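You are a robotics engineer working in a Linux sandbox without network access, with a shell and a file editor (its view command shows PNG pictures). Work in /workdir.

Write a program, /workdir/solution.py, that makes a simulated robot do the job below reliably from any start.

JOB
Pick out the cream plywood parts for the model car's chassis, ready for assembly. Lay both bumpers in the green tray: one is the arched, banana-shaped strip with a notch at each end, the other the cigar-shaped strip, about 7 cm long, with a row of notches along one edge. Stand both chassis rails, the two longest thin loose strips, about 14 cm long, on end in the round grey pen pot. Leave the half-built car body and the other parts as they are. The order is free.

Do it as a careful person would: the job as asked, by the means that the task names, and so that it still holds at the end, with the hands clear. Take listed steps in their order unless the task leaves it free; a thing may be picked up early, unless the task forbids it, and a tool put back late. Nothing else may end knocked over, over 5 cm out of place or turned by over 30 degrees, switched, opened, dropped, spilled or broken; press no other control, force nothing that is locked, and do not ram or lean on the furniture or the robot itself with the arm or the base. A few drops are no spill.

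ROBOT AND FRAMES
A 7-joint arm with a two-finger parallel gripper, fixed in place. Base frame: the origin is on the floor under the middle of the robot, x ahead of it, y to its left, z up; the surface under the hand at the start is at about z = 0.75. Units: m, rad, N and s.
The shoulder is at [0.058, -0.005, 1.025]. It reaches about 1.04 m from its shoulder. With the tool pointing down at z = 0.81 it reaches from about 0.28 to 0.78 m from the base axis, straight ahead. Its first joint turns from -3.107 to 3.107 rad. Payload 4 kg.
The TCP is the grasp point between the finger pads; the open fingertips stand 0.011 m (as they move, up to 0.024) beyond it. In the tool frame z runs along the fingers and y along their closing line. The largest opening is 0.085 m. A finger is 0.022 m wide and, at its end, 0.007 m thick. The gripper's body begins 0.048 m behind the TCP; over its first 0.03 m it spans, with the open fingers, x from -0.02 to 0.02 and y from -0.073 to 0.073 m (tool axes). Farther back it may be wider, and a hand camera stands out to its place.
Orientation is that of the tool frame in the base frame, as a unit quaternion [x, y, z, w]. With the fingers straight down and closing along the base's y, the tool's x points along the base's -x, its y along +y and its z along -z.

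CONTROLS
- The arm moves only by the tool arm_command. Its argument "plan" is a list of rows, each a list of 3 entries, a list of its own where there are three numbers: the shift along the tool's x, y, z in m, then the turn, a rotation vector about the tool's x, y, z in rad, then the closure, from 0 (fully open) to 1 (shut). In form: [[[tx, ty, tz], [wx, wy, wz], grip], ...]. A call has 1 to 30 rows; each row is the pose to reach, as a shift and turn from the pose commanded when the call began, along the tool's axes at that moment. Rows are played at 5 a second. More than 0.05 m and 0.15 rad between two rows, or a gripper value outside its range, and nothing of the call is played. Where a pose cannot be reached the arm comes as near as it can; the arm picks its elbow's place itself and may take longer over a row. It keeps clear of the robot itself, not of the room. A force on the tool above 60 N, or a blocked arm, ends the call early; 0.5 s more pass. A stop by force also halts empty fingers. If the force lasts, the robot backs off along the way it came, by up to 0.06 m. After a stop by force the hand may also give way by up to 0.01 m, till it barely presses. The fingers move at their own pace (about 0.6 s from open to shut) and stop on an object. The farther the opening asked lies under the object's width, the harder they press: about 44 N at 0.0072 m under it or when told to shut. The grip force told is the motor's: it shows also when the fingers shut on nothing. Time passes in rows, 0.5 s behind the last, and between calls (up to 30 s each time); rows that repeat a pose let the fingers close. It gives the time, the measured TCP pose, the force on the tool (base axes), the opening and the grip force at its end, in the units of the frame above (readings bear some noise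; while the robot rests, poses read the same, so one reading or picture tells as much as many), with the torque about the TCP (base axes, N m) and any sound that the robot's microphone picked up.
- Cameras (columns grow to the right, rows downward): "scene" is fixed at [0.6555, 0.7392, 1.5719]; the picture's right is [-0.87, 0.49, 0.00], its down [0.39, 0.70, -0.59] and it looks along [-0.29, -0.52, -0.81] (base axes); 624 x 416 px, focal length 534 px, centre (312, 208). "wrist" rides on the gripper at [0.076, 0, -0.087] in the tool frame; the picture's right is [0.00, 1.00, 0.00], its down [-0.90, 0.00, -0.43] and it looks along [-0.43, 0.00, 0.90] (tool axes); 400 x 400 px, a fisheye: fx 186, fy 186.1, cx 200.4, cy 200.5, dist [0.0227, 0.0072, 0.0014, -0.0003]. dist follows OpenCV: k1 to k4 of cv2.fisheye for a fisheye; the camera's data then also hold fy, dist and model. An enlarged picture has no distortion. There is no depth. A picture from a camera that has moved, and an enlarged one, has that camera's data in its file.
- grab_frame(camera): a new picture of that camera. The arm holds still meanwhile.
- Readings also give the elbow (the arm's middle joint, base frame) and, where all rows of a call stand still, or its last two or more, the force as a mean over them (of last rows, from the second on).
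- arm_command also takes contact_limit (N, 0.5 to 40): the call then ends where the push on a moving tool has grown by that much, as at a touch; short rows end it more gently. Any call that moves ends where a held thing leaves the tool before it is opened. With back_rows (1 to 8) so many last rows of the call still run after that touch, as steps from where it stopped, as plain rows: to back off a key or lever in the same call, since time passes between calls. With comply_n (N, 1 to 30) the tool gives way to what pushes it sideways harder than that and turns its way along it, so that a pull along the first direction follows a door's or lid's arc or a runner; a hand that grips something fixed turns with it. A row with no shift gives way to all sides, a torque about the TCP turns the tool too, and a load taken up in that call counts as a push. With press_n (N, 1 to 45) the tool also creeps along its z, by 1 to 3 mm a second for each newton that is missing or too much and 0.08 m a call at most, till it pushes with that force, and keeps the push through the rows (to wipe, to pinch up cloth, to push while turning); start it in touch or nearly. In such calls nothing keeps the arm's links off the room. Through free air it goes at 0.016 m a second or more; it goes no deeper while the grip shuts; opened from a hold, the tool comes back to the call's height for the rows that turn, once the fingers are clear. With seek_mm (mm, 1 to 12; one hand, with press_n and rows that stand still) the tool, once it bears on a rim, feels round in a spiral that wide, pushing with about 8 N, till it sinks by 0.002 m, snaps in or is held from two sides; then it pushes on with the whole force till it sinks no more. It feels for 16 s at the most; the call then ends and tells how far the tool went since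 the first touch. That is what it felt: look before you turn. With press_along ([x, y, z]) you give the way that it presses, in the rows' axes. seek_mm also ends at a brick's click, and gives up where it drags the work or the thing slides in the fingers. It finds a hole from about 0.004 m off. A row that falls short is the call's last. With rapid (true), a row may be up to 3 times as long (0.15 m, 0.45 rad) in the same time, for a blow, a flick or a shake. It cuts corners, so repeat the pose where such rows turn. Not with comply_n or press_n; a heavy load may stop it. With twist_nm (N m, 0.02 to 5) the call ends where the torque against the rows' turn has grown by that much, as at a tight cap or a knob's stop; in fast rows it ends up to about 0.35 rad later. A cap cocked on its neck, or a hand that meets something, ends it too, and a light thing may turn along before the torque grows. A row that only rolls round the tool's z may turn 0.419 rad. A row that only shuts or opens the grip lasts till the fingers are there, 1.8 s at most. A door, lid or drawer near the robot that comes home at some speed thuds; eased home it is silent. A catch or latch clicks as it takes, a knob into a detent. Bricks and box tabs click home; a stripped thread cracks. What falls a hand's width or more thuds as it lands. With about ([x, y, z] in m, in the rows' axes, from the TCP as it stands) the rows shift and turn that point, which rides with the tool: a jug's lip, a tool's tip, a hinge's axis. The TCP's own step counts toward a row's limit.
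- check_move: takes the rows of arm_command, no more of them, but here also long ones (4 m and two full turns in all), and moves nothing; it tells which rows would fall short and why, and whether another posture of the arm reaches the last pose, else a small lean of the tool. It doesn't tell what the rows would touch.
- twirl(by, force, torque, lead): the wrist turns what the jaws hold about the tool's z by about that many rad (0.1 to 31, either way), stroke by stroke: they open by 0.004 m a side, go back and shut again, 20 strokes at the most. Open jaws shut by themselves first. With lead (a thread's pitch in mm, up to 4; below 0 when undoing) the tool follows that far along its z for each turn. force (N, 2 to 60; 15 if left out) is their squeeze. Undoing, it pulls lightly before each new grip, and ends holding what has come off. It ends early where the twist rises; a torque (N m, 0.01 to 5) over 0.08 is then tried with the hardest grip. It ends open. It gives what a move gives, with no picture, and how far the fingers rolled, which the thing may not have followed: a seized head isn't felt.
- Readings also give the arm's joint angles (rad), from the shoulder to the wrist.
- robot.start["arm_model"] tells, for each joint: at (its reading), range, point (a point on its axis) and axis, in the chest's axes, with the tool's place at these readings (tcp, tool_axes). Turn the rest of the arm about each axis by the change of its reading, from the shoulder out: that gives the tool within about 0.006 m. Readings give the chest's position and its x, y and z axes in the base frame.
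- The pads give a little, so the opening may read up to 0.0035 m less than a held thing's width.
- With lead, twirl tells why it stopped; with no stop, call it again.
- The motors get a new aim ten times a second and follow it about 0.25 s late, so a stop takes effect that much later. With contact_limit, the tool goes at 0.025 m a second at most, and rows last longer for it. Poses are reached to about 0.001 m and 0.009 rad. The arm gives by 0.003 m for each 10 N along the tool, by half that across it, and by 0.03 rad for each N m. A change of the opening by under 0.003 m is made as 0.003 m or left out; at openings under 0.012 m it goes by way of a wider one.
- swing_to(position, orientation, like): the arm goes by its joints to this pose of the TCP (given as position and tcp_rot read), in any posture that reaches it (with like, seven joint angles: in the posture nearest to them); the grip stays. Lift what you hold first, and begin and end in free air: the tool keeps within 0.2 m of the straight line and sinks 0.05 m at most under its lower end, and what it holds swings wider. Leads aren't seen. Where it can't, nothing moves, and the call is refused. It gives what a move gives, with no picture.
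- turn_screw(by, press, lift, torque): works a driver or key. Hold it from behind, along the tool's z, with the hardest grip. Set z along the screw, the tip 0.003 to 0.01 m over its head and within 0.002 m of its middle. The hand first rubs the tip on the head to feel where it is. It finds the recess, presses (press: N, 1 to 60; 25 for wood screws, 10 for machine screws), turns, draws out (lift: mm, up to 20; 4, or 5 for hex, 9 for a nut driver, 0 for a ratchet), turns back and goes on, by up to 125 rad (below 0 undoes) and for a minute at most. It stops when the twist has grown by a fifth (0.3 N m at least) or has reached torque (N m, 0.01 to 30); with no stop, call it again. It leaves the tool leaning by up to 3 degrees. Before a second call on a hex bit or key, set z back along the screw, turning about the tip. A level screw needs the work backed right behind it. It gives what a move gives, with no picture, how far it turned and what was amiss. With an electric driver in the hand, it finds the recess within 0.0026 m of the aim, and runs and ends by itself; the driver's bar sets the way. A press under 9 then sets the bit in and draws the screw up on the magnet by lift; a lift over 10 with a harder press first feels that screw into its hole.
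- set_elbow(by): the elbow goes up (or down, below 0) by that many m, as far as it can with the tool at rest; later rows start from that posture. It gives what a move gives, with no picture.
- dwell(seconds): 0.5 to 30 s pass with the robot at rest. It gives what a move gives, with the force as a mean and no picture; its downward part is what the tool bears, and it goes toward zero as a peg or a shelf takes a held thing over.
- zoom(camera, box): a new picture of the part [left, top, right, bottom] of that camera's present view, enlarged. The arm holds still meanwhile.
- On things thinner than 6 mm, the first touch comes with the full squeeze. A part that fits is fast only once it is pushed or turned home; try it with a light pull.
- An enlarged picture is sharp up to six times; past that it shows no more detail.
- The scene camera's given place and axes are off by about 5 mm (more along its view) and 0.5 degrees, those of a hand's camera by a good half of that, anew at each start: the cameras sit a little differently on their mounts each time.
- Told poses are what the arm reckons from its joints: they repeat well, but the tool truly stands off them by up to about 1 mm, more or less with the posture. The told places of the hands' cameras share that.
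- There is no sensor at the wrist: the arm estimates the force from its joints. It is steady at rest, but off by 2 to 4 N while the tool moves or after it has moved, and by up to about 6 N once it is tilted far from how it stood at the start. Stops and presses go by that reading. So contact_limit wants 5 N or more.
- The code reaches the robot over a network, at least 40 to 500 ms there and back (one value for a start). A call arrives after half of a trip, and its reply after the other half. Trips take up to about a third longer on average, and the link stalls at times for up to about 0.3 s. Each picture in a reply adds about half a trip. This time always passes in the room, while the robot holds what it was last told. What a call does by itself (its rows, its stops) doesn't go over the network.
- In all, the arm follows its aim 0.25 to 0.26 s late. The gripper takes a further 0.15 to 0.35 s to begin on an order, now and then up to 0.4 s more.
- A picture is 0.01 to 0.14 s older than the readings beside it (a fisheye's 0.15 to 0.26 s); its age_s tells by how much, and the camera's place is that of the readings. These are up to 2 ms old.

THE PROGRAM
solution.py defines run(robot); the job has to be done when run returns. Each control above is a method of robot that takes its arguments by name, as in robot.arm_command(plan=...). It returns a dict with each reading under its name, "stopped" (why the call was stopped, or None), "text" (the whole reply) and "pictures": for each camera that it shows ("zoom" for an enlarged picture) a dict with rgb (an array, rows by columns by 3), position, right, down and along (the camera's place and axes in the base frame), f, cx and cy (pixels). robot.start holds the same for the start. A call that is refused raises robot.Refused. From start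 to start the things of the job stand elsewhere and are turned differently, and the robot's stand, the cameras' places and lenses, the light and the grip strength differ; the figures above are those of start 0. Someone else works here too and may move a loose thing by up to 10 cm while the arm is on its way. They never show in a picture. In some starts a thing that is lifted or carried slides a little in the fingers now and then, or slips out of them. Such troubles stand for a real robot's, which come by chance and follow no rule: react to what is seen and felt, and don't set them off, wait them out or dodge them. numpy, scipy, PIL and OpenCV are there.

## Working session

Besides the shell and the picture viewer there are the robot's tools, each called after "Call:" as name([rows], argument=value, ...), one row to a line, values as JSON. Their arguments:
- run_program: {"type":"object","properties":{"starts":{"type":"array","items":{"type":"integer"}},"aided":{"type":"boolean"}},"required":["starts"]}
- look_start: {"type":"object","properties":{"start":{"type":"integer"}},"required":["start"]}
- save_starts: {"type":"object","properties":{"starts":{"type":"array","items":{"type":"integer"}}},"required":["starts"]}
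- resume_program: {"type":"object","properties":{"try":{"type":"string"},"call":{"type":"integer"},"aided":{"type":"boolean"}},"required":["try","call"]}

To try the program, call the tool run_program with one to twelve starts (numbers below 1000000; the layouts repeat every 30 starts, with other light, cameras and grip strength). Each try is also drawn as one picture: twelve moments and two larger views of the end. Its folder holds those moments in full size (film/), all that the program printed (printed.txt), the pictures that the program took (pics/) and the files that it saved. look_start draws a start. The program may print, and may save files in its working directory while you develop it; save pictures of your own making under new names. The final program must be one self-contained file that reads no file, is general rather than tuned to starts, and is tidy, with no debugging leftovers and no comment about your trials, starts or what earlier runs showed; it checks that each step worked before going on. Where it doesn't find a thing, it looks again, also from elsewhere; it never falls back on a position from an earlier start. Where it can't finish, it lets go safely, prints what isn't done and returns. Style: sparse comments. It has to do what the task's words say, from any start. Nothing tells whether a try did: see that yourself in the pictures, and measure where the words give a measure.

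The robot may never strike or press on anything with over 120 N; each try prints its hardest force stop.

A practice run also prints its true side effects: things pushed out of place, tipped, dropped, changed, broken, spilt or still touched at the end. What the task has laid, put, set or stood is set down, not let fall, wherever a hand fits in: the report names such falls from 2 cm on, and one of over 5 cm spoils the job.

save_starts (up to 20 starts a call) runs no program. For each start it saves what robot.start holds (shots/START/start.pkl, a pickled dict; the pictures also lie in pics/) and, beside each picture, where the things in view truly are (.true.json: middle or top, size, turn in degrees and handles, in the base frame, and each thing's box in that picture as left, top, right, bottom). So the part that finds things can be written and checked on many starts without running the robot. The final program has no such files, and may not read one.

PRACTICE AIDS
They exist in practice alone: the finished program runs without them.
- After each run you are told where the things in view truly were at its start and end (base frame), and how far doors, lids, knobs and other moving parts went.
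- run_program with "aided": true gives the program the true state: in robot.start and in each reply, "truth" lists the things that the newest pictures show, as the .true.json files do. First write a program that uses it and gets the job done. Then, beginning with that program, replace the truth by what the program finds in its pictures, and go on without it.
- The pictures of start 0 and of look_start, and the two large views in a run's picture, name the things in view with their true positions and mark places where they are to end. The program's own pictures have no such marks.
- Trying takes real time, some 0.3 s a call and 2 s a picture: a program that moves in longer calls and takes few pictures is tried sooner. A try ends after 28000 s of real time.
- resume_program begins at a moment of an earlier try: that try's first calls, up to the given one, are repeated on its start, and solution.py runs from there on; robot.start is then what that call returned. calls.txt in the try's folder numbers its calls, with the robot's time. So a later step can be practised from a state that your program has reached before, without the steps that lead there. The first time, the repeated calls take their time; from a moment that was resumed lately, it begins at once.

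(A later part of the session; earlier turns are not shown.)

```bash
cd /workdir && sed -n 1,330p src/d_job.py
```

```text
# ---------------------------------------------------------------- grasps and placements

LOOK_HEIGHT = TABLE + 0.205
APPROACH = 0.11
HOVER = 0.03
POT_HOVER = 0.15
RAIL_LEAN = np.radians(14)
RELEASE_GAP = 0.025
SURE = 0.78


@lru_cache(None)
def waist(shape, along, slope):
    """How pads whose lower edges rise along a shape close on it: middle, width, heading and wedge.

    The wedge is the pads' urge to climb onto the part where it widens under their rising edges.
    """
    reach = PLY / abs(slope)
    fits = []
    for skew in [0.0] if shape is RAIL else np.radians(np.arange(-24, 25, 2)):
        axes = turn(skew * UP)[:2, :2]
        run, across = ((shape.edge - [along, 0]) @ axes * [np.sign(slope), 1]).T
        held, beyond = (across[(run > -reach / 2 - 0.001) & (run < reach / 2 + more)] for more in (0, 0.004))
        middle = [along, 0] + axes[:, 1] * (held.min() + held.max()) / 2
        fits.append((middle, np.ptp(held), skew, (np.ptp(beyond) - np.ptp(held)) / 0.004 / abs(slope)))
    return min(fits, key=lambda fit: fit[1] + 0.002 * abs(fit[2]))


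@dataclass
class Grasp:
    """A pinch across a lying part, with the corners of tilted pads."""
    along: float
    facing: int
    tilt: float

    def waist(self, shape):
        return waist(shape, self.along, self.facing * np.tan(self.tilt))

    def on(self, part):
        """The pose with the fingertips on the part's bed, the opening for it, and the width held."""
        middle, width, skew, _ = self.waist(part.shape)
        gap = width + (0.012 if part.shape is RAIL else 0.008)
        way = self.facing * part.axes @ heading(skew)
        pose = Pose(np.zeros(3), np.arctan2(way[1], way[0]), self.tilt)
        corner = np.array([-np.sign(self.tilt) * PAD_HALF, 0, tip_length(gap)])
        p = part.points(middle) - PLY / 2 / np.tan(self.tilt) * heading(pose.yaw) - pose.R @ corner
        return replace(pose, p=p - PLY * UP).unwound(), gap, width


def grasp_options(shape):
    """Grasps with their costs: a bumper by its middle, a rail by one end with the hand leaning back."""
    if shape is RAIL:
        spots = [(-0.049, 1, 0), (0.0445, -1, 0.3), (-0.057, 1, 1.2), (0.06, -1, 2)]
        tilts = [(30, 0), (20, 0.3), (38, 0.5), (12, 1.2)]
    else:
        places = (0, 4, -4, 8, -8) + ((12, -12) if shape is BANANA else (21, -21))
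        spots = [(x / 1000, facing, abs(x) / 16) for x in places for facing in (1, -1)]
        tilts = [(sign * a, cost) for a, cost in ((21, 0), (14, 0.1), (29, 0.4), (9, 0.8)) for sign in (1, -1)]
    grasps = [(a + b, Grasp(along, facing, np.radians(tilt)))
              for (along, facing, a), (tilt, b) in product(spots, tilts)]
    return [(cost + 5 * ramp(grasp.waist(shape)[3], 0.15, 1.2), grasp) for cost, grasp in grasps]


def shortfall(distance, wanted):
    """A cost that is zero from the wanted distance on and large at a collision."""
    lack = max(1 - distance / wanted, 0)
    return 3 * lack ** 2 + 4 * (distance < 0.001)


def cheapest(options, extra, tries):
    """Rank (cost, option) pairs, working out the extra cost only where it could matter."""
    ranked = []
    for cost, option in sorted(options, key=lambda pair: pair[0])[:tries]:
        if len(ranked) > 2 and cost > ranked[2][0] - 0.3 or ranked and ranked[0][0] < cost - 0.5:
            break
        more = extra(option)
        if np.isfinite(more):
            ranked = sorted(ranked + [(cost + more, option)], key=lambda pair: pair[0])
    return ranked


def resting(held, spot, yaw, tip=0.0):
    """The pose that has a held part lying on a spot, level but for a tip."""
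    level = np.clip(np.arctan(held.axes[2, 0] / held.axes[0, 0]), -0.8, 0.8)
    pose = Pose(np.zeros(3), yaw, level + tip)
    part = pose.carry(held)
    lowest = min(part.outline()[:, 2].min() - PLY, (tip_corners(0.016) @ pose.R[2]).min())
    return replace(pose, p=spot - at_height(part.centre, lowest)).unwound()


def lay_options(tray, held, laid):
    """Poses that lay a held bumper in the tray, with their costs."""
    slots = [(side * 0.026, 0, yaw) for side in (1, -1) for yaw in (55, 70, 110, 125)]
    slots += [(0, side * 0.017, 0) for side in (1, -1)]
    if len(laid):
        slots += product((-0.034, -0.017, 0.017, 0.034), (-0.018, 0, 0.018), range(0, 180, 30))
    obstacles = np.vstack([tray.walls(), laid])
    options = []
    for (x, y, yaw), flip, (tip, cost) in product(slots, (0, 180), ((0, 0), (0.2, 3), (-0.2, 3))):
        pose = resting(held, tray.points([x, y], TRAY_FLOOR), tray.yaw + np.radians(yaw + flip), tip)
        room = min(tray.room(pose.carry(held).outline()).min(), clearance(pose, RELEASE_GAP, obstacles, held))
        options.append((cost + shortfall(room, 0.011), pose))
    return options


def stand_options(pot, held, standing):
    """Poses that set a held rail's free end on the pot's floor, its top leaning near the far rim."""
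    way = held.axes[:, 0] * np.sign(held.axes[:, 0] @ [0.8, 0, 0.6])
    foot = held.centre + way * RAIL.length / 2 - held.axes[:, 2] * PLY / 2
    tilt = RAIL_LEAN - np.arctan2(way[0], way[2])
    others = np.vstack([np.linspace(a, b, 40) for a, b in standing] + [np.zeros((0, 3))])
    rim = at_height(pot, POT_TOP) + (POT_RADIUS - 0.001) * circle(72)
    spots = ((0.011, 0.002), (-0.011, 0.002), (0.014, -0.01), (-0.014, -0.01))
    options = []
    for bearing, (aside, back) in product(np.radians(np.arange(-165, 166, 15)), spots):
        pose = Pose(np.zeros(3), np.arctan2(pot[1], pot[0]) + bearing, tilt)
        spot = at_height(pot, POT_FLOOR) - back * heading(pose.yaw) + aside * heading(pose.yaw + np.pi / 2)
        pose = replace(pose, p=spot - pose.R @ foot)
        room = min(clearance(pose.shifted(up * UP), RELEASE_GAP, others, held) for up in (0, 0.03, 0.06, 0.09))
        cost = shortfall(room - 0.006, 0.016) + shortfall(clearance(pose, RELEASE_GAP, rim), 0.008)
        options.append((cost + 0.5 * (back < 0), pose))
    return options


def descent(goal, held):
    """The way down to a placing pose; it begins where the camera sees the place past the part."""
    if held.shape is not RAIL:
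        return [goal.shifted(HOVER * UP), goal]
    hover, lookout = goal.shifted(POT_HOVER * UP), replace(goal, tilt=max(goal.tilt, -0.5))
    return [lookout.shifted(hover.carry(held).foot() - lookout.carry(held).foot()), hover, goal]


# ---------------------------------------------------------------- looking

class Bench:
    """What is known of the table and the things on it, and the looks that keep it up to date."""

    def __init__(self, robot, arm):
        self.robot, self.arm = robot, arm
        pictures = robot.start["pictures"]
        self.home, self.home_view = arm.pose, View(pictures["wrist"])
        self.offset, self.calibrated = np.zeros(3), False
        self.table = table_outline([View(picture) for picture in pictures.values()])
        self.grid = Grid(np.maximum(self.table.min(0), -REACH) - 0.04,
                         np.minimum(self.table.max(0), REACH) + 0.04, 0.003)
        self.levels = np.linspace(TRAY_TOP + 0.004, CLUTTER_TOP, 9)
        self.solid = np.array([self.grid.fill(self.table)] * len(self.levels))
        self.pot = self.tray = None
        self.leads = {thing: [] for thing in ("pot", "tray", RAIL, CIGAR, BANANA)}
        self.fresh, self.laid, self.standing = set(), {}, []

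    def workspace(self, grid):
        top = ndimage.binary_dilation(grid.fill(self.table), iterations=int(0.02 / grid.step))
        return top & (np.linalg.norm(grid.xy, axis=-1) < REACH)

    def frame(self, name):
        centre, yaw = (self.pot, 0.0) if name == "pot" else (self.tray.centre, self.tray.yaw)
        return Pose(at_height(centre, 0), yaw)

    def wrist_view(self, picture):
        tool = self.arm.measured.R
        return View(picture, tool @ self.offset, tool)

    def zoom(self, points):
        """A wrist close-up that takes in some points."""
        self.arm.settle()
        now, view = self.arm.measured, self.home_view
        uv = view.pixels(((points - now.p) @ now.R - self.offset) @ self.home.R.T + self.home.p)
        size = np.array(view.blue.shape[::-1])
        half = np.clip(np.ptp(uv, axis=0).max() / 2 + 4, 20, 0.35 * size[0])
        middle = np.clip((uv.min(0) + uv.max(0)) / 2, half + 12, size - half - 12)
        box = [int(v) for v in np.r_[middle - half, middle + half]]
        return self.wrist_view(self.robot.zoom(camera="wrist", box=box)["pictures"]["zoom"])

    def calibrate(self):
        arm = self.arm
        pads = np.vstack([tip_corners(FULL_GAP), tip_corners(0.02) + [0.008, 0, 0]])
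        views, gaps = [], []
        for gap in (FULL_GAP, 0.026):
            arm.grip(gap)
            views.append(self.zoom(arm.measured.p + pads @ arm.measured.R.T))
            gaps.append(arm.gap)
        offset, score = camera_offset(*views, gaps, arm.measured.p)
        if score > 0.5:
            self.offset, self.calibrated = offset, True

    def glance(self):
        """A wide wrist picture: it clears free space and brings pot and tray up to date."""
        view = self.wrist_view(self.robot.grab_frame(camera="wrist")["pictures"]["wrist"])
        if self.arm.load is not None:
            view.hide(self.arm.measured.carry(self.arm.load).outline())
        self.carve(view)
        grid = Grid.around(view.eye, 0.3, 0.003)
        allowed = self.workspace(grid)
        self.fresh = set()
        pot, score = find_pot(view, grid, allowed)
        shift = at_height(pot - self.pot, 0) if self.pot is not None else UP
        if score > (0.5 if np.linalg.norm(shift) < 0.012 else 1.15):
            self.standing = [(foot + shift, top + shift) for foot, top in self.standing]
            self.pot, self.leads["pot"] = pot, [pot]
            self.fresh.add("pot")
        tray = find_tray(view, grid, allowed)
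        if tray:
            if self.tray is not None:
                tray.yaw = self.tray.yaw + wrap(2 * (tray.yaw - self.tray.yaw)) / 2
            self.tray, self.leads["tray"] = tray, [tray.centre]
            self.fresh.add("tray")
        return view

    def carve(self, view):
        """Space is free along every ray that ends on the table or on something small."""
        grid = Grid.around(view.eye, 0.45, 0.0015)
        ground = at_height(grid.xy, FACE)
        seen = view.sees(ground) & (np.linalg.norm(ground - view.eye, axis=-1) < 0.5)
        low = view.top(np.maximum(view.bare, view.green), grid, FACE) > 0.5
        inland = ndimage.binary_erosion(grid.fill(self.table), iterations=20, border_value=1)
        labels, _ = ndimage.label(ndimage.binary_opening(~((low | ~inland) & seen)))
        free = (np.bincount(labels.ravel()) * grid.step ** 2 < 0.002)[labels] | (labels == 0)
        free = (ndimage.binary_erosion(free) & seen).astype(np.uint8)
        for layer, z in zip(self.solid, self.levels):
            cells = (view.onto(at_height(self.grid.xy, z), FACE)[..., :2] - grid.low) / grid.step
            layer &= cv2.remap(free, cells.astype(np.float32), None, cv2.INTER_NEAREST) == 0

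    def survey(self):
        """Note where the scene camera suggests to look for each thing."""
        whole = View(self.robot.grab_frame(camera="scene")["pictures"]["scene"])
        area = self.workspace(self.grid)
        (pot, score), tray = find_pot(whole, self.grid, area), find_tray(whole, self.grid, area)
        self.leads["pot"] = [pot] if score > 0.7 else []
        self.leads["tray"] = [tray.centre] if tray else []
        ground, size = at_height(self.grid.xy[area], FACE), np.array(whole.blue.shape[::-1])
        ground = ground[whole.sees(ground)]
        found = []
        if len(ground):
            uv = whole.pixels(ground)
            span = size * np.clip(0.0013 / whole.grain(ground.mean(0)), 0.4, 0.6)
            low, high = np.minimum(uv.min(0), size - span), np.maximum(uv.max(0) - span, 0)
            counts = np.ceil(np.maximum(high - low, 0) / (0.7 * span)).astype(int) + 1
            for corner in product(*map(np.linspace, low, high, counts)):
                inside = np.all((uv > corner) & (uv < corner + span), 1)
                if inside.mean() > 0.04:
                    box = [int(v) for v in np.r_[corner, corner + span]]
                    view = View(self.robot.zoom(camera="scene", box=box)["pictures"]["zoom"])
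                    grid = Grid(ground[inside].min(0) - 0.03, ground[inside].max(0) + 0.03, 0.002)
                    for shape in (RAIL, CIGAR, BANANA):
                        found += find_parts(view, shape, grid, 3, self.workspace(grid))
        for shape in (RAIL, CIGAR, BANANA):
            spots = []
            for part in sorted(found, key=lambda p: -p.score):
                apart = all(np.linalg.norm(part.centre - spot) > 0.015 for spot in spots)
                if part.shape is shape and part.score > 0.7 and apart:
                    spots.append(part.centre)
            self.leads[shape] = spots[:3]

    def go_over(self, spot):
        """Bring the wrist camera over a spot, high above everything."""
        arm = self.arm
        ahead = np.arctan2(spot[1], spot[0])
        radius = np.clip(np.hypot(*spot[:2]) - 0.076, 0.33, 0.7)
        height = LOOK_HEIGHT
        if arm.load is not None:
            height += max(np.linalg.norm(arm.load.ends(), axis=1).max() - 0.05, 0)
        pose = arm.kinematics.drawn_in(Pose(at_height(radius * heading(ahead), height), ahead))
        arm.rise(height)
        if arm.load is None and (abs(arm.q[2]) > 0.7 or abs(arm.q[4]) > 1.7):
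            arm.rise(height + 0.05)
            arm.swing(arm.kinematics.drawn_in(pose.shifted(0.05 * UP)))
        arm.go(pose)

    def look_at(self, spot):
        self.go_over(spot)
        if not self.calibrated and self.arm.load is None:
            self.calibrate()
        return self.glance()

    def places(self, thing):
        """Where to look: where it was seen last, where the scene camera has it now, then everywhere."""
        yield from self.leads[thing][:1]
        self.go_over(self.home.p)
        self.arm.rise(self.home.p[2])
        self.survey()
        yield from list(self.leads[thing])
        ring = [r * heading(a) for r, step in ((0.42, 0.6), (0.68, 0.33)) for a in np.arange(-2, 2, step)]
        table = self.table.astype(np.float32)
        yield from sorted((p for p in ring if cv2.pointPolygonTest(table, tuple(p[:2]), False) > 0),
                          key=lambda p: np.arctan2(p[1], p[0]))

    def locate(self, name):
        """Find the pot or the tray and look at it from above."""
        for spot in self.places(name):
            self.look_at(spot)
            if name in self.fresh:
                if np.linalg.norm(self.leads[name][0] - spot[:2]) > 0.04:
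                    self.look_at(self.leads[name][0])
                return
        raise Mishap(f"the {name} was not found")

    def inspect(self, shape, spot):
        """A close-up of a spot: the part if it lies there, and the view."""
        view = self.zoom(at_height(spot, FACE) + (shape.length / 2 + 0.028) * circle(16))
        parts = find_parts(view, shape, Grid.around(spot, shape.length / 2 + 0.04, 0.001), 2)
        return (settled(view, parts[0]) if parts and parts[0].score > SURE else None), view

    def find(self, shape):
        """Find a loose part and look at it from above: (part, view), or None."""
        for spot in self.places(shape):
            grid = Grid.around(spot, 0.24, 0.002)
            seen = find_parts(self.look_at(spot), shape, grid, 5, self.workspace(grid))
            hints = [part.centre for part in seen[:2] if part.score > 0.7]
            if all(np.linalg.norm(hint[:2] - spot[:2]) > 0.02 for hint in hints):
                hints.append(spot)
            for hint in hints:
                part, view = self.inspect(shape, hint)
                if part and np.linalg.norm(part.centre[:2] - spot[:2]) > 0.05:
                    self.look_at(part.centre)
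                    part, view = self.inspect(shape, part.centre)
                    if not part:
                        break
                if part:
                    others = [p for p in self.leads[shape] if np.linalg.norm(p - part.centre) > 0.035]
                    self.leads[shape] = [part.centre] + others
                    return part, view
        return None

    def confirm(self, part):
        """The part as seen from just above it, or None if it isn't there."""
        view, now = self.zoom(part.surroundings(0.3)), self.arm.measured
        for box, side in product(hand_boxes(self.arm.gap)[:2], (1, -1)):
            view.hide(now.p + np.array(list(product(*box.T))) * [1, side, 1] @ now.R.T)
        seen = fit_lying(view, part)
```

```bash
cd /workdir && sed -n 330,800p src/d_job.py; cat dev/wrap.py dev/build.sh
```

```text
        seen = fit_lying(view, part)
        return settled(view, seen) if seen.score > SURE - 0.05 else None

    def check_load(self):
        """See how the part sits in the fingers now."""
        arm = self.arm
        part, R = arm.measured.carry(arm.load), arm.measured.R
        pinch = arm.measured.p + R @ [0, 0, tip_length(arm.gap)]
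        pinch = min(part.points(np.linspace([-0.5, 0], [0.5, 0], 60) * part.shape.length),
                    key=lambda p: np.linalg.norm(p - pinch))
        seen = fit_held(self.zoom(part.surroundings(0.35)), part, pinch, R[:, 1])
        if seen.score > 0.65:
            arm.load = arm.measured.take(seen)

    def check_tray(self):
        """See which bumpers lie in the tray."""
        self.locate("tray")
        view = self.zoom(at_height(self.tray.centre, FACE) + 0.08 * circle(16))
        self.laid = {}
        for shape in (CIGAR, BANANA):
            for part in find_parts(view, shape, Grid.around(self.tray.centre, 0.09, 0.001), 2)[:1]:
                if part.score > SURE:
                    self.leads[shape] = [part.centre]
                    if self.in_tray(part):
                        self.laid[shape] = self.frame("tray").take(settled(view, part))

    def in_tray(self, part):
        return self.tray.room(part.outline()).min() > -0.002

    def in_pot(self, foot):
        """See whether the pot is still round a held rail's foot: its floor hides the blue table."""
        view = self.glance()
        floor = np.vstack([at_height(self.pot, POT_FLOOR) + r * circle(24) for r in (0.014, 0.021, 0.028)])
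        blue = (view.sample(view.neutral, floor) < 0.5) & view.sees(floor)
        return blue.mean() < 0.2 and np.linalg.norm(foot[:2] - self.pot) < POT_RADIUS - 0.003

    def count_standing(self, expected):
        """See how many rails stand in the pot, from up to three places."""
        self.locate("pot")
        best = []
        for aside in (None, 0.07, -0.07):
            if aside:
                self.look_at(at_height(self.pot, 0) + aside * np.cross(UP, unit(at_height(self.pot, 0))))
            view = self.zoom(at_height(self.pot, POT_TOP + 0.04) + 0.065 * circle(16))
            best = max(best, find_standing(view, self.pot), key=len)
            if len(best) >= expected:
                self.standing = best
                break
        return len(best)

    def obstacles(self, with_pot=True):
        """Points on all that stands higher than a flat part."""
        shell = self.solid & ~ndimage.binary_erosion(self.solid)
        shell[:, ::2, ::2] = shell[:, 1::2, 1::2] = False
        level, row, col = np.nonzero(shell)
        cloud = np.column_stack([self.grid.xy[row, col], self.levels[level]])
        clouds = [cloud[np.linalg.norm(cloud[:, :2] - self.pot, axis=1) > POT_RADIUS + 0.008], self.tray.walls()]
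        if with_pot:
            clouds += [at_height(self.pot, z) + POT_RADIUS * circle(48) for z in np.linspace(FACE, POT_TOP, 14)]
            clouds += [at_height(self.pot, POT_TOP) + r * circle(24) for r in (0.01, 0.02, 0.03)]
            clouds += [np.linspace(low, top, 30) for foot, top in self.standing
                       for low in (foot, at_height(top, FACE))]
        return np.vstack(clouds)

    def contents(self):
        """Points on what lies in the tray."""
        outlines = [self.frame("tray").carry(part).outline() for part in self.laid.values()]
        return np.vstack(outlines + [np.zeros((0, 3))])


# ---------------------------------------------------------------- the job

class Job:
    def __init__(self, robot):
        self.troubles = (Mishap, robot.Refused)
        self.arm = Arm(robot)
        self.bench = Bench(robot, self.arm)
        self.stood, self.origin = 0, None

    def route(self, goal):
        """The lowest way to a pose that keeps the hand and its load clear, and wide of the pot."""
        arm, pot = self.arm, at_height(self.bench.pot, POT_TOP)
        obstacles = np.vstack([self.bench.obstacles()] + [pot + r * circle(48) for r in np.arange(0.06, 0.13, 0.02)])
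        for lift in np.arange(0, 0.26, 0.025):
            z = min(arm.pose.p[2], goal.p[2]) + lift
            way = [arm.kinematics.drawn_in(replace(pose, p=at_height(pose.p, max(z, pose.p[2]))))
                   for pose in (arm.pose, goal)]
            if all(clearance(pose, arm.gap, obstacles, arm.load) > 0.011
                   and pose.carry(arm.load).foot()[2] > TABLE + 0.02 for pose in between(way, 0.012, 0.08)):
                break
        return way + [goal]

    def deliveries(self, start, q, held, obstacles):
        """Ranked poses that put a held part in its place, the arm coming from start in posture q."""
        bench = self.bench
        if held.shape is RAIL:
            options = stand_options(bench.pot, held, bench.standing)
        else:
            options = lay_options(bench.tray, held, bench.contents())

        def extra(pose):
            strain = self.arm.kinematics.trace(q, [start] + descent(pose, held))[1]
            room = clearance(pose, RELEASE_GAP, obstacles)
            return strain + shortfall(room, 0.01) + 0.05 * abs(pose.yaw - start.yaw)

        return cheapest(options, extra, 150)

    def approach(self, pose):
        high = replace(pose, p=at_height(pose.p, self.arm.pose.p[2]))
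        return [self.arm.kinematics.drawn_in(high), pose.shifted(APPROACH * UP)]

    def choose_grasp(self, part, view, failed):
        """The best grasp that is clear of the neighbours and lets the part be put in its place."""
        arm, flat, tall = self.arm, litter(view, part), self.bench.obstacles()
        tall = tall[np.linalg.norm(tall[:, :2] - part.centre[:2], axis=1) < 0.3]
        beyond = self.bench.obstacles(with_pot=part.shape is not RAIL)
        options = []
        for cost, grasp in grasp_options(part.shape):
            pose, gap, _ = grasp.on(part)
            if arm.kinematics.in_reach(pose):
                cost += sum(2.0 * (grasp == other) + 1.5 * (grasp.facing == other.facing and grasp.tilt * other.tilt > 0)
                            for other in failed)
                cost += shortfall(clearance(pose, gap, flat), 0.004) + shortfall(clearance(pose, gap, tall), 0.012)
                options.append((cost, grasp))

        def extra(grasp):
            pose = grasp.on(part)[0]
            lifted = pose.shifted(HOVER * UP)
            q, strain = arm.kinematics.trace(arm.q, [arm.pose, *self.approach(pose), pose, lifted])
            ends = self.deliveries(lifted, q, pose.take(part), beyond) if q is not None else []
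            return strain + ends[0][0] if ends else np.inf

        for _, grasp in cheapest(options, extra, 400):
            pose = grasp.on(part)[0]
            if arm.can_follow(self.approach(pose) + [pose]):
                return grasp
        raise Mishap("there is no way to take it")

    def pick(self, part, grasp, insist):
        """Take a part; with insist, also where it is hard to see or lies on something."""
        arm, bench = self.arm, self.bench
        pose, gap, _ = grasp.on(part)
        arm.grip(gap)
        arm.go(*self.approach(pose))
        pot = bench.pot
        bench.glance()
        if np.linalg.norm(bench.pot - pot) > 0.012 and clearance(pose, gap, bench.obstacles()) < 0.01:
            raise Mishap("the pot was moved into the way")
        arm.go(pose.shifted(HOVER * UP), step=0.025)
        seen = bench.confirm(part)
        if seen is None and not insist:
            raise Mishap("it is not where it was")
        part = seen or part
        pose, gap, width = grasp.on(part)
        pose.yaw = arm.pose.yaw + wrap(pose.yaw - arm.pose.yaw)
        arm.go(pose.shifted(HOVER * UP))
        height = arm.touch(pose, 0.005, 0.005 + max(part.centre[2] - FACE, 0))
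        if height is not None and height > (0.008 if insist else 0.002):
            raise Mishap("a finger came down on something")
        for opening in (width - 0.004, 0):
            arm.grip(opening)
            if arm.squeeze < 6 or abs(arm.gap - width) > 0.004:
                arm.release(max(arm.gap + 0.004, width + 0.004))
                raise Mishap("the fingers missed it")
        self.origin = at_height(part.centre, part.centre[2] - PLY), arm.pose.yaw
        arm.load = arm.pose.take(part)
        arm.go(arm.pose.shifted(HOVER * UP), step=0.008)
        bench.check_load()

    def deliver(self):
        """Carry the load over its place, look again, and put it there once nothing has shifted."""
        arm, bench = self.arm, self.bench
        rail = arm.load.shape is RAIL
        name = "pot" if rail else "tray"
        for _ in range(6):
            for _, goal in self.deliveries(arm.pose, arm.q, arm.load, bench.obstacles(with_pot=not rail)):
                lookout, *rest = descent(goal, arm.load)
                way = self.route(lookout)
                if arm.can_follow(way + rest):
                    break
            else:
                raise Mishap(f"there is no way into the {name}")
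            planned = bench.frame(name).take(goal.carry(arm.load))
            arm.go(*way, step=0.025)
            bench.check_load()
            bench.glance()
            if name not in bench.fresh:
                bench.locate(name)
                continue
            drift = bench.frame(name).carry(planned).ends() - goal.carry(arm.load).ends()
            if np.linalg.norm(drift, axis=1).max() < 0.009:
                lower = np.argmin(goal.carry(arm.load).ends()[:, 2])
                goal = goal.shifted(drift[lower] if rail else at_height(drift.mean(0), 0))
                if self.stand(goal) if rail else self.lay(goal):
                    return
        raise Mishap(f"it could not be put into the {name}")

    def lay(self, goal):
        arm = self.arm
        arm.go(goal.shifted(HOVER * UP))
        height = arm.touch(goal, 0.006, 0.006)
        arrived = height is None or height < 0.005
        if arrived:
            arm.release(arm.gap + 0.008)
        arm.go(goal.shifted(HOVER * UP), step=0.012)
        return arrived

    def stand(self, goal):
        arm, bench = self.arm, self.bench
        arm.go(goal.shifted(POT_HOVER * UP))
        height = arm.touch(goal, 0.008, 0.012)
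        foot, top = sorted(arm.pose.carry(arm.load).ends(), key=lambda end: end[2])
        inside = bench.in_pot(foot)
        if inside and (height is None or height < 0.015):
            arm.release(RELEASE_GAP)
            bench.standing.append((foot, top))
            self.stood += 1
            arm.go(arm.pose.shifted(-0.05 * arm.pose.R[:, 2]), step=0.012)
            return True
        if inside:
            bench.standing.append((at_height(foot, POT_FLOOR), foot))
        arm.go(goal.shifted(POT_HOVER * UP), step=0.015)
        return False

    def recover(self):
        """Put back whatever is held and take the hand up."""
        arm = self.arm
        for _ in range(3):
            try:
                if arm.load is not None:
                    arm.rise(arm.pose.p[2] + 0.02)
                    back = resting(arm.load, *self.origin)
                    arm.go(*self.route(back.shifted(HOVER * UP)), step=0.025)
                    arm.touch(back, 0.01, 0.01)
                    arm.release(arm.gap + 0.008)
                return arm.rise(LOOK_HEIGHT)
            except self.troubles as trouble:
                print("while backing off:", trouble)

    def fetch(self, shape):
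        """Bring one loose part of a shape to its place."""
        bench, failed, last = self.bench, [], None
        for _ in range(6):
            self.origin = None
            try:
                found = bench.find(shape)
                if found is None:
                    return print(f"{shape.name}: not found")
                part, view = found
                if shape is not RAIL and bench.in_tray(part):
                    return
                if last is None or np.linalg.norm(part.centre - last) > 0.01:
                    failed = []
                last = part.centre
                failed.append(self.choose_grasp(part, view, failed))
                self.pick(part, failed[-1], insist=len(failed) > 1)
                self.deliver()
                del bench.leads[shape][:1]
                return
            except self.troubles as trouble:
                print(f"{shape.name}: {trouble}")
                self.recover()
                if self.origin is not None:
                    bench.leads[shape][:1] = [at_height(self.arm.pose.p, FACE)]

    def check(self, shape):
        if shape is not RAIL:
            self.bench.check_tray()
        elif self.stood:
            self.stood = min(self.stood, self.bench.count_standing(self.stood))
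        else:
            self.bench.locate("pot")

    def undone(self):
        return [shape for shape in (CIGAR, BANANA) if shape not in self.bench.laid] + [RAIL] * (2 - self.stood)

    def run(self):
        self.bench.survey()
        for _ in range(3):
            try:
                self.check(CIGAR)
                self.check(RAIL)
                for shape in self.undone():
                    self.fetch(shape)
                    self.check(shape)
                self.check(CIGAR)
            except self.troubles as trouble:
                print(trouble)
            self.recover()
            if not self.undone():
                return print("Both bumpers lie in the tray and both rails stand in the pot.")
        print("Not in place:", ", ".join(shape.name for shape in self.undone()))


def run(robot):
    Job(robot).run()


# ---- development wrapper
import pickle as _pickle, time as _time, traceback as _tb, functools as _ft
_plain_run = run
_lines = []
_say = print
def _note(*a): _lines.append(' '.join(str(x) for x in a))
class _Spy:
    def __init__(s, robot):
        s._r = robot; s.start = robot.start; s.Refused = robot.Refused; s.log = [('start', {}, robot.start)]
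    def __getattr__(s, name):
        f = getattr(s._r, name)
        def call(**kw):
            try: r = f(**kw)
            except s.Refused as e:
                _note('   REFUSED', name, e); s.log.append((name, kw, str(e))); raise
            s.log.append((name, kw, r)); n = len(s.log) - 1
            if 'position' in r:
                _note(f"   #{n} {name} rows={len(kw.get('plan', []))} t={r['t']} p={r['position']} F={r['ft_force']} gap={r['finger_gap']} g={r['grasp_force']} q={np.round(r['joint angles'], 2).tolist()}", ('STOP ' + r['stopped'][:90]) if r['stopped'] else '', r.get('sound', ''))
            elif name == 'check_move': _note(f'   #{n} check', r['text'].split('truth')[0][:200].strip())
            else: _note(f"   #{n} {name} {kw}")
            return r
        return call
def _fmt(v):
    if isinstance(v, Part): return f"<{v.shape.name[:6]} c={np.round(v.centre, 4).tolist()} yaw={np.degrees(v.yaw):.1f} pitch={np.degrees(np.arcsin(np.clip(v.axes[2, 0], -1, 1))):.1f} s={v.score:.3f}>"
    if isinstance(v, Shape): return v.name
    if isinstance(v, Pose): return f"<Pose {np.round(v.p, 4).tolist()} {np.degrees([v.yaw, v.tilt, v.lean]).round(1).tolist()}>"
    if isinstance(v, View): return 'view'
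    if isinstance(v, (list, tuple)): return '[' + ', '.join(_fmt(x) for x in v[:4]) + ']'
    if isinstance(v, np.ndarray): return str(np.round(v, 4).tolist()) if v.size < 8 else 'arr'
    if isinstance(v, float): return '%.4f' % v
    return str(v)
def _trace(f, name):
    @_ft.wraps(f)
    def g(*a, **k):
        t = _time.process_time(); r = f(*a, **k)
        _note(f" {name} -> {_fmt(r)} ({_time.process_time() - t:.1f}s)"); return r
    return g
def run(robot):
    spy = _Spy(robot); G = globals()
    def _both(*a): _note('>>', *a); _say(f'#{len(spy.log) - 1}', *a)
    G['print'] = _both
    for n in ('camera_offset', 'find_parts', 'find_tray', 'find_pot', 'fit_held', 'find_standing'): G[n] = _trace(G[n], n)
    for n in ('choose_grasp', 'route', 'stand', 'lay'): setattr(Job, n, _trace(getattr(Job, n), n))
    for n in ('find', 'confirm', 'count_standing'): setattr(Bench, n, _trace(getattr(Bench, n), n))
    Arm.touch = _trace(Arm.touch, 'touch')
    try: _plain_run(spy)
    except Exception: print(_tb.format_exc())
    finally:
        _pickle.dump(spy.log, open('log.pkl', 'wb')); print('cpu %.0f' % _time.process_time()); open('trace.txt', 'w').write('\n'.join(_lines))
#!/bin/bash
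cd /workdir; cat src/a_head.py src/b_vision.py src/c_arm.py src/d_job.py > dev/sol.py
if [ "$1" = final ]; then cp dev/sol.py solution.py; else cat dev/sol.py dev/wrap.py > solution.py; fi
python3 -c "import ast;ast.parse(open('solution.py').read())"; wc -l solution.py; date
```

Call:
run_program(starts=[25,0,14,15,8], aided=true)

```text
start 25: the program ran to its end; ended at 384 s after 180 calls; force stops 0; side effects: none; picture: runs/016_start25/film.png
truly, at the start (base frame, m): front bumper middle [0.577, 0.403, 0.751], turned 33.0 degrees; parts tray top [0.725, 0.125, 0.751], turned 46.0 degrees; rear bumper middle [0.571, 0.444, 0.751], turned -4.0 degrees; chassis rail middle [0.808, 0.024, 0.751], turned -28.0 degrees; pen pot middle [0.28, 0.567, 0.799], turned 107.0 degrees; chassis rail middle [0.073, 0.445, 0.751], turned -170.0 degrees
truly, at the end (base frame, m): front bumper middle [0.706, 0.106, 0.753], turned -11.0 degrees; parts tray top [0.725, 0.125, 0.751], turned 46.0 degrees; rear bumper middle [0.734, 0.137, 0.753], turned -9.0 degrees; chassis rail middle [0.266, 0.586, 0.819], turned -26.0 degrees; pen pot middle [0.28, 0.566, 0.799], turned 107.0 degrees; chassis rail middle [0.285, 0.57, 0.81], turned -133.0 degrees; parts tray middle [0.725, 0.125, 0.758], turned 46.0 degrees; plywood sheet middle [0.891, 0.205, 0.751], turned 37.0 degrees; spoked wheel middle [0.697, 0.369, 0.751], turned 51.0 degrees; hub disc middle [0.898, 0.256, 0.751], turned 37.0 degrees; spoked wheel middle [0.731, 0.405, 0.751], turned 55.0 degrees; floor plate middle [0.704, 0.423, 0.754], turned -78.0 degrees; seat side middle [0.684, 0.435, 0.751], turned -23.0 degrees; spoked wheel middle [0.756, 0.432, 0.751], turned 1.0 degrees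; spoked wheel middle [0.727, 0.445, 0.751], turned 39.0 degrees; display base middle [0.997, 0.0, 0.756], turned -45.0 degrees
#180 Both bumpers lie in the tray and both rails stand in the pot.
#180 cpu 168

start 0: the program ran to its end; ended at 323 s after 167 calls; force stops 0; side effects: none; picture: runs/016_start0/film.png
truly, at the start (base frame, m): front bumper middle [0.577, 0.403, 0.751], turned 33.0 degrees; parts tray top [0.658, 0.207, 0.751], turned 40.0 degrees; rear bumper middle [0.571, 0.444, 0.751], turned -4.0 degrees; chassis rail middle [0.535, 0.259, 0.751], turned 64.0 degrees; pen pot middle [0.497, 0.411, 0.799], turned -54.0 degrees; chassis rail middle [0.177, 0.374, 0.751], turned -85.0 degrees; parts tray middle [0.658, 0.207, 0.758], turned 40.0 degrees
truly, at the end (base frame, m): front bumper middle [0.64, 0.189, 0.753], turned 95.0 degrees; parts tray top [0.658, 0.207, 0.751], turned 40.0 degrees; rear bumper middle [0.679, 0.221, 0.753], turned 98.0 degrees; chassis rail middle [0.506, 0.388, 0.819], turned 161.0 degrees; pen pot middle [0.492, 0.409, 0.799], turned -54.0 degrees; chassis rail middle [0.492, 0.417, 0.811], turned -53.0 degrees; parts tray middle [0.658, 0.207, 0.758], turned 40.0 degrees; spoked wheel middle [0.697, 0.369, 0.751], turned 51.0 degrees; spoked wheel middle [0.731, 0.405, 0.751], turned 55.0 degrees; floor plate middle [0.704, 0.423, 0.754], turned -78.0 degrees; seat side middle [0.684, 0.435, 0.751], turned -23.0 degrees; spoked wheel middle [0.727, 0.445, 0.751], turned 39.0 degrees; wing mirror middle [0.668, 0.47, 0.751], turned -71.0 degrees; spoked wheel middle [0.756, 0.432, 0.751], turned 1.0 degrees; plywood sheet middle [0.891, 0.205, 0.751], turned 37.0 degrees;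 dashboard middle [0.583, 0.5, 0.751], turned -64.0 degrees
#167 Both bumpers lie in the tray and both rails stand in the pot.
#167 cpu 109

start 14: the program ran to its end; ended at 798 s after 318 calls; force stops 0; side effects: none; picture: runs/016_start14/film.png
truly, at the start (base frame, m): front bumper middle [0.577, 0.403, 0.751], turned 33.0 degrees; parts tray top [0.533, 0.266, 0.751], turned -26.0 degrees; rear bumper middle [0.571, 0.444, 0.751], turned -4.0 degrees; chassis rail middle [0.783, 0.038, 0.751], turned 64.0 degrees; pen pot middle [0.377, 0.444, 0.799], turned -87.0 degrees; chassis rail middle [0.156, 0.386, 0.751], turned 155.0 degrees; parts tray middle [0.533, 0.266, 0.758], turned -26.0 degrees; spoked wheel middle [0.697, 0.369, 0.751], turned 51.0 degrees; side panel middle [0.562, 0.549, 0.807], turned 63.0 degrees; seat side middle [0.684, 0.435, 0.751], turned -23.0 degrees; dashboard middle [0.583, 0.5, 0.751], turned -64.0 degrees; floor plate middle [0.704, 0.423, 0.754], turned -78.0 degrees; wing mirror middle [0.668, 0.47, 0.751], turned -71.0 degrees; spoked wheel middle [0.731, 0.405, 0.751], turned 55.0 degrees; console rib middle [0.601, 0.516, 0.751], turned -54.0 degrees; hub disc middle [0.636, 0.497, 0.751], turned 15.0 degrees
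truly, at the end (base frame, m): front bumper middle [0.556, 0.255, 0.753], turned 96.0 degrees; parts tray top [0.533, 0.266, 0.751], turned -26.0 degrees; rear bumper middle [0.512, 0.279, 0.753], turned -94.0 degrees; chassis rail middle [0.382, 0.44, 0.81], turned 157.0 degrees; pen pot middle [0.377, 0.444, 0.799], turned -87.0 degrees; chassis rail middle [0.389, 0.45, 0.813], turned 158.0 degrees; parts tray middle [0.533, 0.266, 0.758], turned -26.0 degrees; spoked wheel middle [0.697, 0.369, 0.751], turned 51.0 degrees; dashboard middle [0.583, 0.5, 0.751], turned -64.0 degrees; seat side middle [0.684, 0.435, 0.751], turned -23.0 degrees; side panel middle [0.562, 0.549, 0.807], turned 63.0 degrees; floor plate middle [0.704, 0.423, 0.754], turned -78.0 degrees; console rib middle [0.601, 0.516, 0.751], turned -54.0 degrees; wing mirror middle [0.668, 0.47, 0.751], turned -71.0 degrees; hub disc middle [0.636, 0.497, 0.751], turned 15.0 degrees; spoked wheel middle [0.731, 0.405, 0.751], turned 55.0 degrees
#243 chassis rail: not found
#310 chassis rail: not found
#318 Not in place: chassis rail
#318 cpu 345

start 15: the program ran to its end; ended at 890 s after 380 calls; force stops 0; side effects: none; picture: runs/016_start15/film.png
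truly, at the start (base frame, m): front bumper middle [0.577, 0.403, 0.751], turned 33.0 degrees; parts tray top [0.612, 0.236, 0.751], turned 79.0 degrees; rear bumper middle [0.571, 0.444, 0.751], turned -4.0 degrees; chassis rail middle [0.373, 0.142, 0.751], turned 107.0 degrees; pen pot middle [0.239, 0.649, 0.799], turned 130.0 degrees; chassis rail middle [0.477, 0.449, 0.751], turned 155.0 degrees
truly, at the end (base frame, m): front bumper middle [0.606, 0.21, 0.753], turned 130.0 degrees; parts tray top [0.612, 0.236, 0.751], turned 79.0 degrees; rear bumper middle [0.623, 0.261, 0.753], turned -27.0 degrees; chassis rail middle [0.261, 0.656, 0.819], turned -132.0 degrees; pen pot middle [0.239, 0.649, 0.799], turned 130.0 degrees; chassis rail middle [0.228, 0.636, 0.814], turned 159.0 degrees; parts tray middle [0.612, 0.236, 0.758], turned 79.0 degrees; spoked wheel middle [0.697, 0.369, 0.751], turned 51.0 degrees; floor plate middle [0.704, 0.423, 0.754], turned -78.0 degrees; seat side middle [0.684, 0.435, 0.751], turned -23.0 degrees; spoked wheel middle [0.731, 0.405, 0.751], turned 55.0 degrees; wing mirror middle [0.668, 0.47, 0.751], turned -71.0 degrees; dashboard middle [0.583, 0.5, 0.751], turned -64.0 degrees; spoked wheel middle [0.727, 0.445, 0.751], turned 39.0 degrees; hub disc middle [0.636, 0.497, 0.751], turned 15.0 degrees; side panel middle [0.562, 0.549, 0.807], turned 63.0 degrees
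#113 chassis rail: the part slipped out of the fingers
#115 chassis rail: the arm fell short
#153 chassis rail: the part slipped out of the fingers
#248 chassis rail: not found
#309 chassis rail: not found
#372 chassis rail: not found
#380 Not in place: chassis rail
#380 cpu 441

start 8: the program ran to its end; ended at 337 s after 165 calls; force stops 0; side effects: none; picture: runs/016_start8/film.png
truly, at the start (base frame, m): front bumper middle [0.577, 0.403, 0.751], turned 33.0 degrees; parts tray top [0.693, 0.198, 0.751], turned -45.0 degrees; rear bumper middle [0.571, 0.444, 0.751], turned -4.0 degrees; chassis rail middle [0.639, 0.115, 0.751], turned -59.0 degrees; pen pot middle [0.457, 0.425, 0.799], turned -138.0 degrees; chassis rail middle [0.409, 0.297, 0.751], turned 124.0 degrees; parts tray middle [0.693, 0.198, 0.758], turned -45.0 degrees; side panel middle [0.562, 0.549, 0.807], turned 63.0 degrees; spoked wheel middle [0.697, 0.369, 0.751], turned 51.0 degrees; dashboard middle [0.583, 0.5, 0.751], turned -64.0 degrees; seat side middle [0.684, 0.435, 0.751], turned -23.0 degrees; floor plate middle [0.704, 0.423, 0.754], turned -78.0 degrees; console rib middle [0.601, 0.516, 0.751], turned -54.0 degrees; windscreen frame middle [0.542, 0.568, 0.789], turned 153.0 degrees; wing mirror middle [0.668, 0.47, 0.751], turned -71.0 degrees; hub disc middle [0.636, 0.497, 0.751], turned 15.0 degrees
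truly, at the end (base frame, m): front bumper middle [0.711, 0.18, 0.753], turned 7.0 degrees; parts tray top [0.693, 0.198, 0.751], turned -45.0 degrees; rear bumper middle [0.675, 0.212, 0.753], turned 32.0 degrees; chassis rail middle [0.454, 0.43, 0.81], turned -68.0 degrees; pen pot middle [0.457, 0.424, 0.799], turned -138.0 degrees; chassis rail middle [0.479, 0.414, 0.819], turned 128.0 degrees; parts tray middle [0.693, 0.198, 0.758], turned -45.0 degrees; spoked wheel middle [0.697, 0.369, 0.751], turned 51.0 degrees; spoked wheel middle [0.731, 0.405, 0.751], turned 55.0 degrees; floor plate middle [0.704, 0.423, 0.754], turned -78.0 degrees; seat side middle [0.684, 0.435, 0.751], turned -23.0 degrees; plywood sheet middle [0.891, 0.205, 0.751], turned 37.0 degrees; hub disc middle [0.898, 0.256, 0.751], turned 37.0 degrees; spoked wheel middle [0.756, 0.432, 0.751], turned 1.0 degrees; spoked wheel middle [0.727, 0.445, 0.751], turned 39.0 degrees; wing mirror middle [0.668, 0.47, 0.751], turned -71.0 degrees
#165 Both bumpers lie in the tray and both rails stand in the pot.
#165 cpu 112
```

```bash
cd /workdir && cat dev/tr.sh && grep -n "find_standing\|count_standing\|>>\|stand ->" runs/016_start14/trace.txt | cut -c1-260; echo; grep -n "find_standing\|count_standing\|>>\|stand ->" runs/016_start15/trace.txt | cut -c1-260; cat dev/t5.py
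```

```text
#!/bin/bash
# tr.sh RUN FROM TO
awk -v a=$2 -v b=$3 '{ if (match($0,/^   #[0-9]+/)) n=substr($0,5,RLENGTH-4)+0; if (n>=a && n<=b) print }' /workdir/runs/$1/trace.txt | grep -v -e find_parts -e find_tray -e ' zoom ' -e grab_frame -e ' dwell ' | sed -e 's/ F=\[[^]]*\]//' -e 's/np.float64//g' -e 's/arm_command //' -e 's/STOP stopped in row/STOP/' | cut -c1-${4:-200}
211: stand -> True (0.8s)
219: find_standing -> [[[0.3589, 0.4519, 0.753], [0.4245, 0.4271, 0.8707]]] (0.2s)
220: count_standing -> 1 (1.2s)
269: stand -> True (1.2s)
302: find_standing -> [[[0.3569, 0.4488, 0.753], [0.4236, 0.4277, 0.8708]]] (0.2s)
309: find_standing -> [[[0.4066, 0.4487, 0.753], [0.4167, 0.4429, 0.8895]]] (0.1s)
316: find_standing -> [[[0.4071, 0.4282, 0.753], [0.417, 0.4509, 0.8877]]] (0.2s)
317: count_standing -> 1 (35.5s)
340: find_standing -> [[[0.3539, 0.456, 0.753], [0.4212, 0.4236, 0.8678]]] (0.2s)
341: count_standing -> 1 (1.2s)
444:>> chassis rail: not found
451: find_standing -> [[[0.3662, 0.4447, 0.753], [0.4244, 0.4292, 0.8761]]] (0.1s)
452: count_standing -> 1 (1.1s)
475: find_standing -> [] (0.1s)
482: find_standing -> [[[0.4021, 0.4487, 0.753], [0.4178, 0.443, 0.889]]] (0.1s)
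483: count_standing -> 1 (2.2s)
582:>> chassis rail: not found
589: find_standing -> [[[0.3541, 0.4484, 0.753], [0.4237, 0.4288, 0.8693]]] (0.1s)
590: count_standing -> 1 (0.9s)
599:>> Not in place: chassis rail
600:>> cpu 345

192:>> chassis rail: the part slipped out of the fingers
195:>> chassis rail: the arm fell short
267:>> chassis rail: the part slipped out of the fingers
333: stand -> True (0.8s)
342: find_standing -> [[[0.2397, 0.6391, 0.753], [0.2773, 0.6812, 0.8778]], [[0.2157, 0.6351, 0.753], [0.2001, 0.6577, 0.8872]]] (0.2s)
343: count_standing -> 2 (1.1s)
447:>> chassis rail: not found
454: find_standing -> [[[0.249, 0.6438, 0.753], [0.2769, 0.6819, 0.8816]], [[0.265, 0.6278, 0.753], [0.194, 0.6531, 0.8675]]] (0.2s)
455: count_standing -> 2 (1.2s)
478: find_standing -> [[[0.2359, 0.6282, 0.753], [0.2767, 0.6832, 0.8716]], [[0.2359, 0.6402, 0.753], [0.1937, 0.6524, 0.8828]]] (0.2s)
479: count_standing -> 2 (1.2s)
575:>> chassis rail: not found
582: find_standing -> [[[0.2415, 0.6397, 0.753], [0.2791, 0.6818, 0.8778]], [[0.2335, 0.6397, 0.753], [0.1963, 0.652, 0.8843]]] (0.1s)
583: count_standing -> 2 (1.0s)
606: find_standing -> [[[0.2364, 0.6277, 0.753], [0.2772, 0.6827, 0.8716]], [[0.2324, 0.6397, 0.753], [0.1953, 0.6521, 0.8843]]] (0.2s)
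607: count_standing -> 2 (1.4s)
706:>> chassis rail: not found
713: find_standing -> [[[0.2495, 0.6396, 0.753], [0.2772, 0.6826, 0.8801]], [[0.2455, 0.6316, 0.753], [0.1945, 0.6578, 0.8774]]] (0.2s)
714: count_standing -> 2 (1.0s)
723:>> Not in place: chassis rail
724:>> cpu 441
import sys,pickle; sys.path.insert(0,'/workdir/dev')
from sol import *
np.set_printoptions(precision=3,suppress=True,linewidth=160)
ims=[]
for run in sys.argv[1:]:
    log=pickle.load(open(run+'/log.pkl','rb'))
    for n,(name,kw,r) in enumerate(log):
        if name!='zoom' or kw['camera']!='wrist': continue
        T=r.get('truth',[]); pots=[t for t in T if t['name']=='pen pot']; pic=r['pictures']['zoom']
        rails=[t for t in T if 'rail' in t['name'] and t['tilt']>30]
        if not pots: continue
        pot=np.array(pots[0]['centre'][:2])
        if np.linalg.norm(np.array(pic['position'][:2])-pot)>0.1 or any(t['foot_top_z'][0]>0.76 for t in rails): continue
        v=View(pic,np.array([0,0,-0.003]))
        if not v.sees(at_height(pot,POT_TOP)+0.04*circle(8)).all(): continue
        f=find_standing(v,pot)
        print(run,n,len(rails),len(f),[(t['centre'],t['tilt']) for t in rails],[(a+b)/2 for a,b in f])
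        im=pic['rgb'].copy()
        for e in f:
            a,b=v.pixels(np.array(e)).astype(int); cv2.line(im,tuple(a),tuple(b),(255,0,0),1); cv2.circle(im,tuple(a),4,(255,0,0),1)
        ims.append(cv2.resize(im,(300,300)))
    del log
while len(ims)%5: ims.append(0*ims[0])
cv2.imwrite('/workdir/dev/o.png',np.vstack([np.hstack(ims[k:k+5]) for k in range(0,len(ims),5)])[...,::-1])
```

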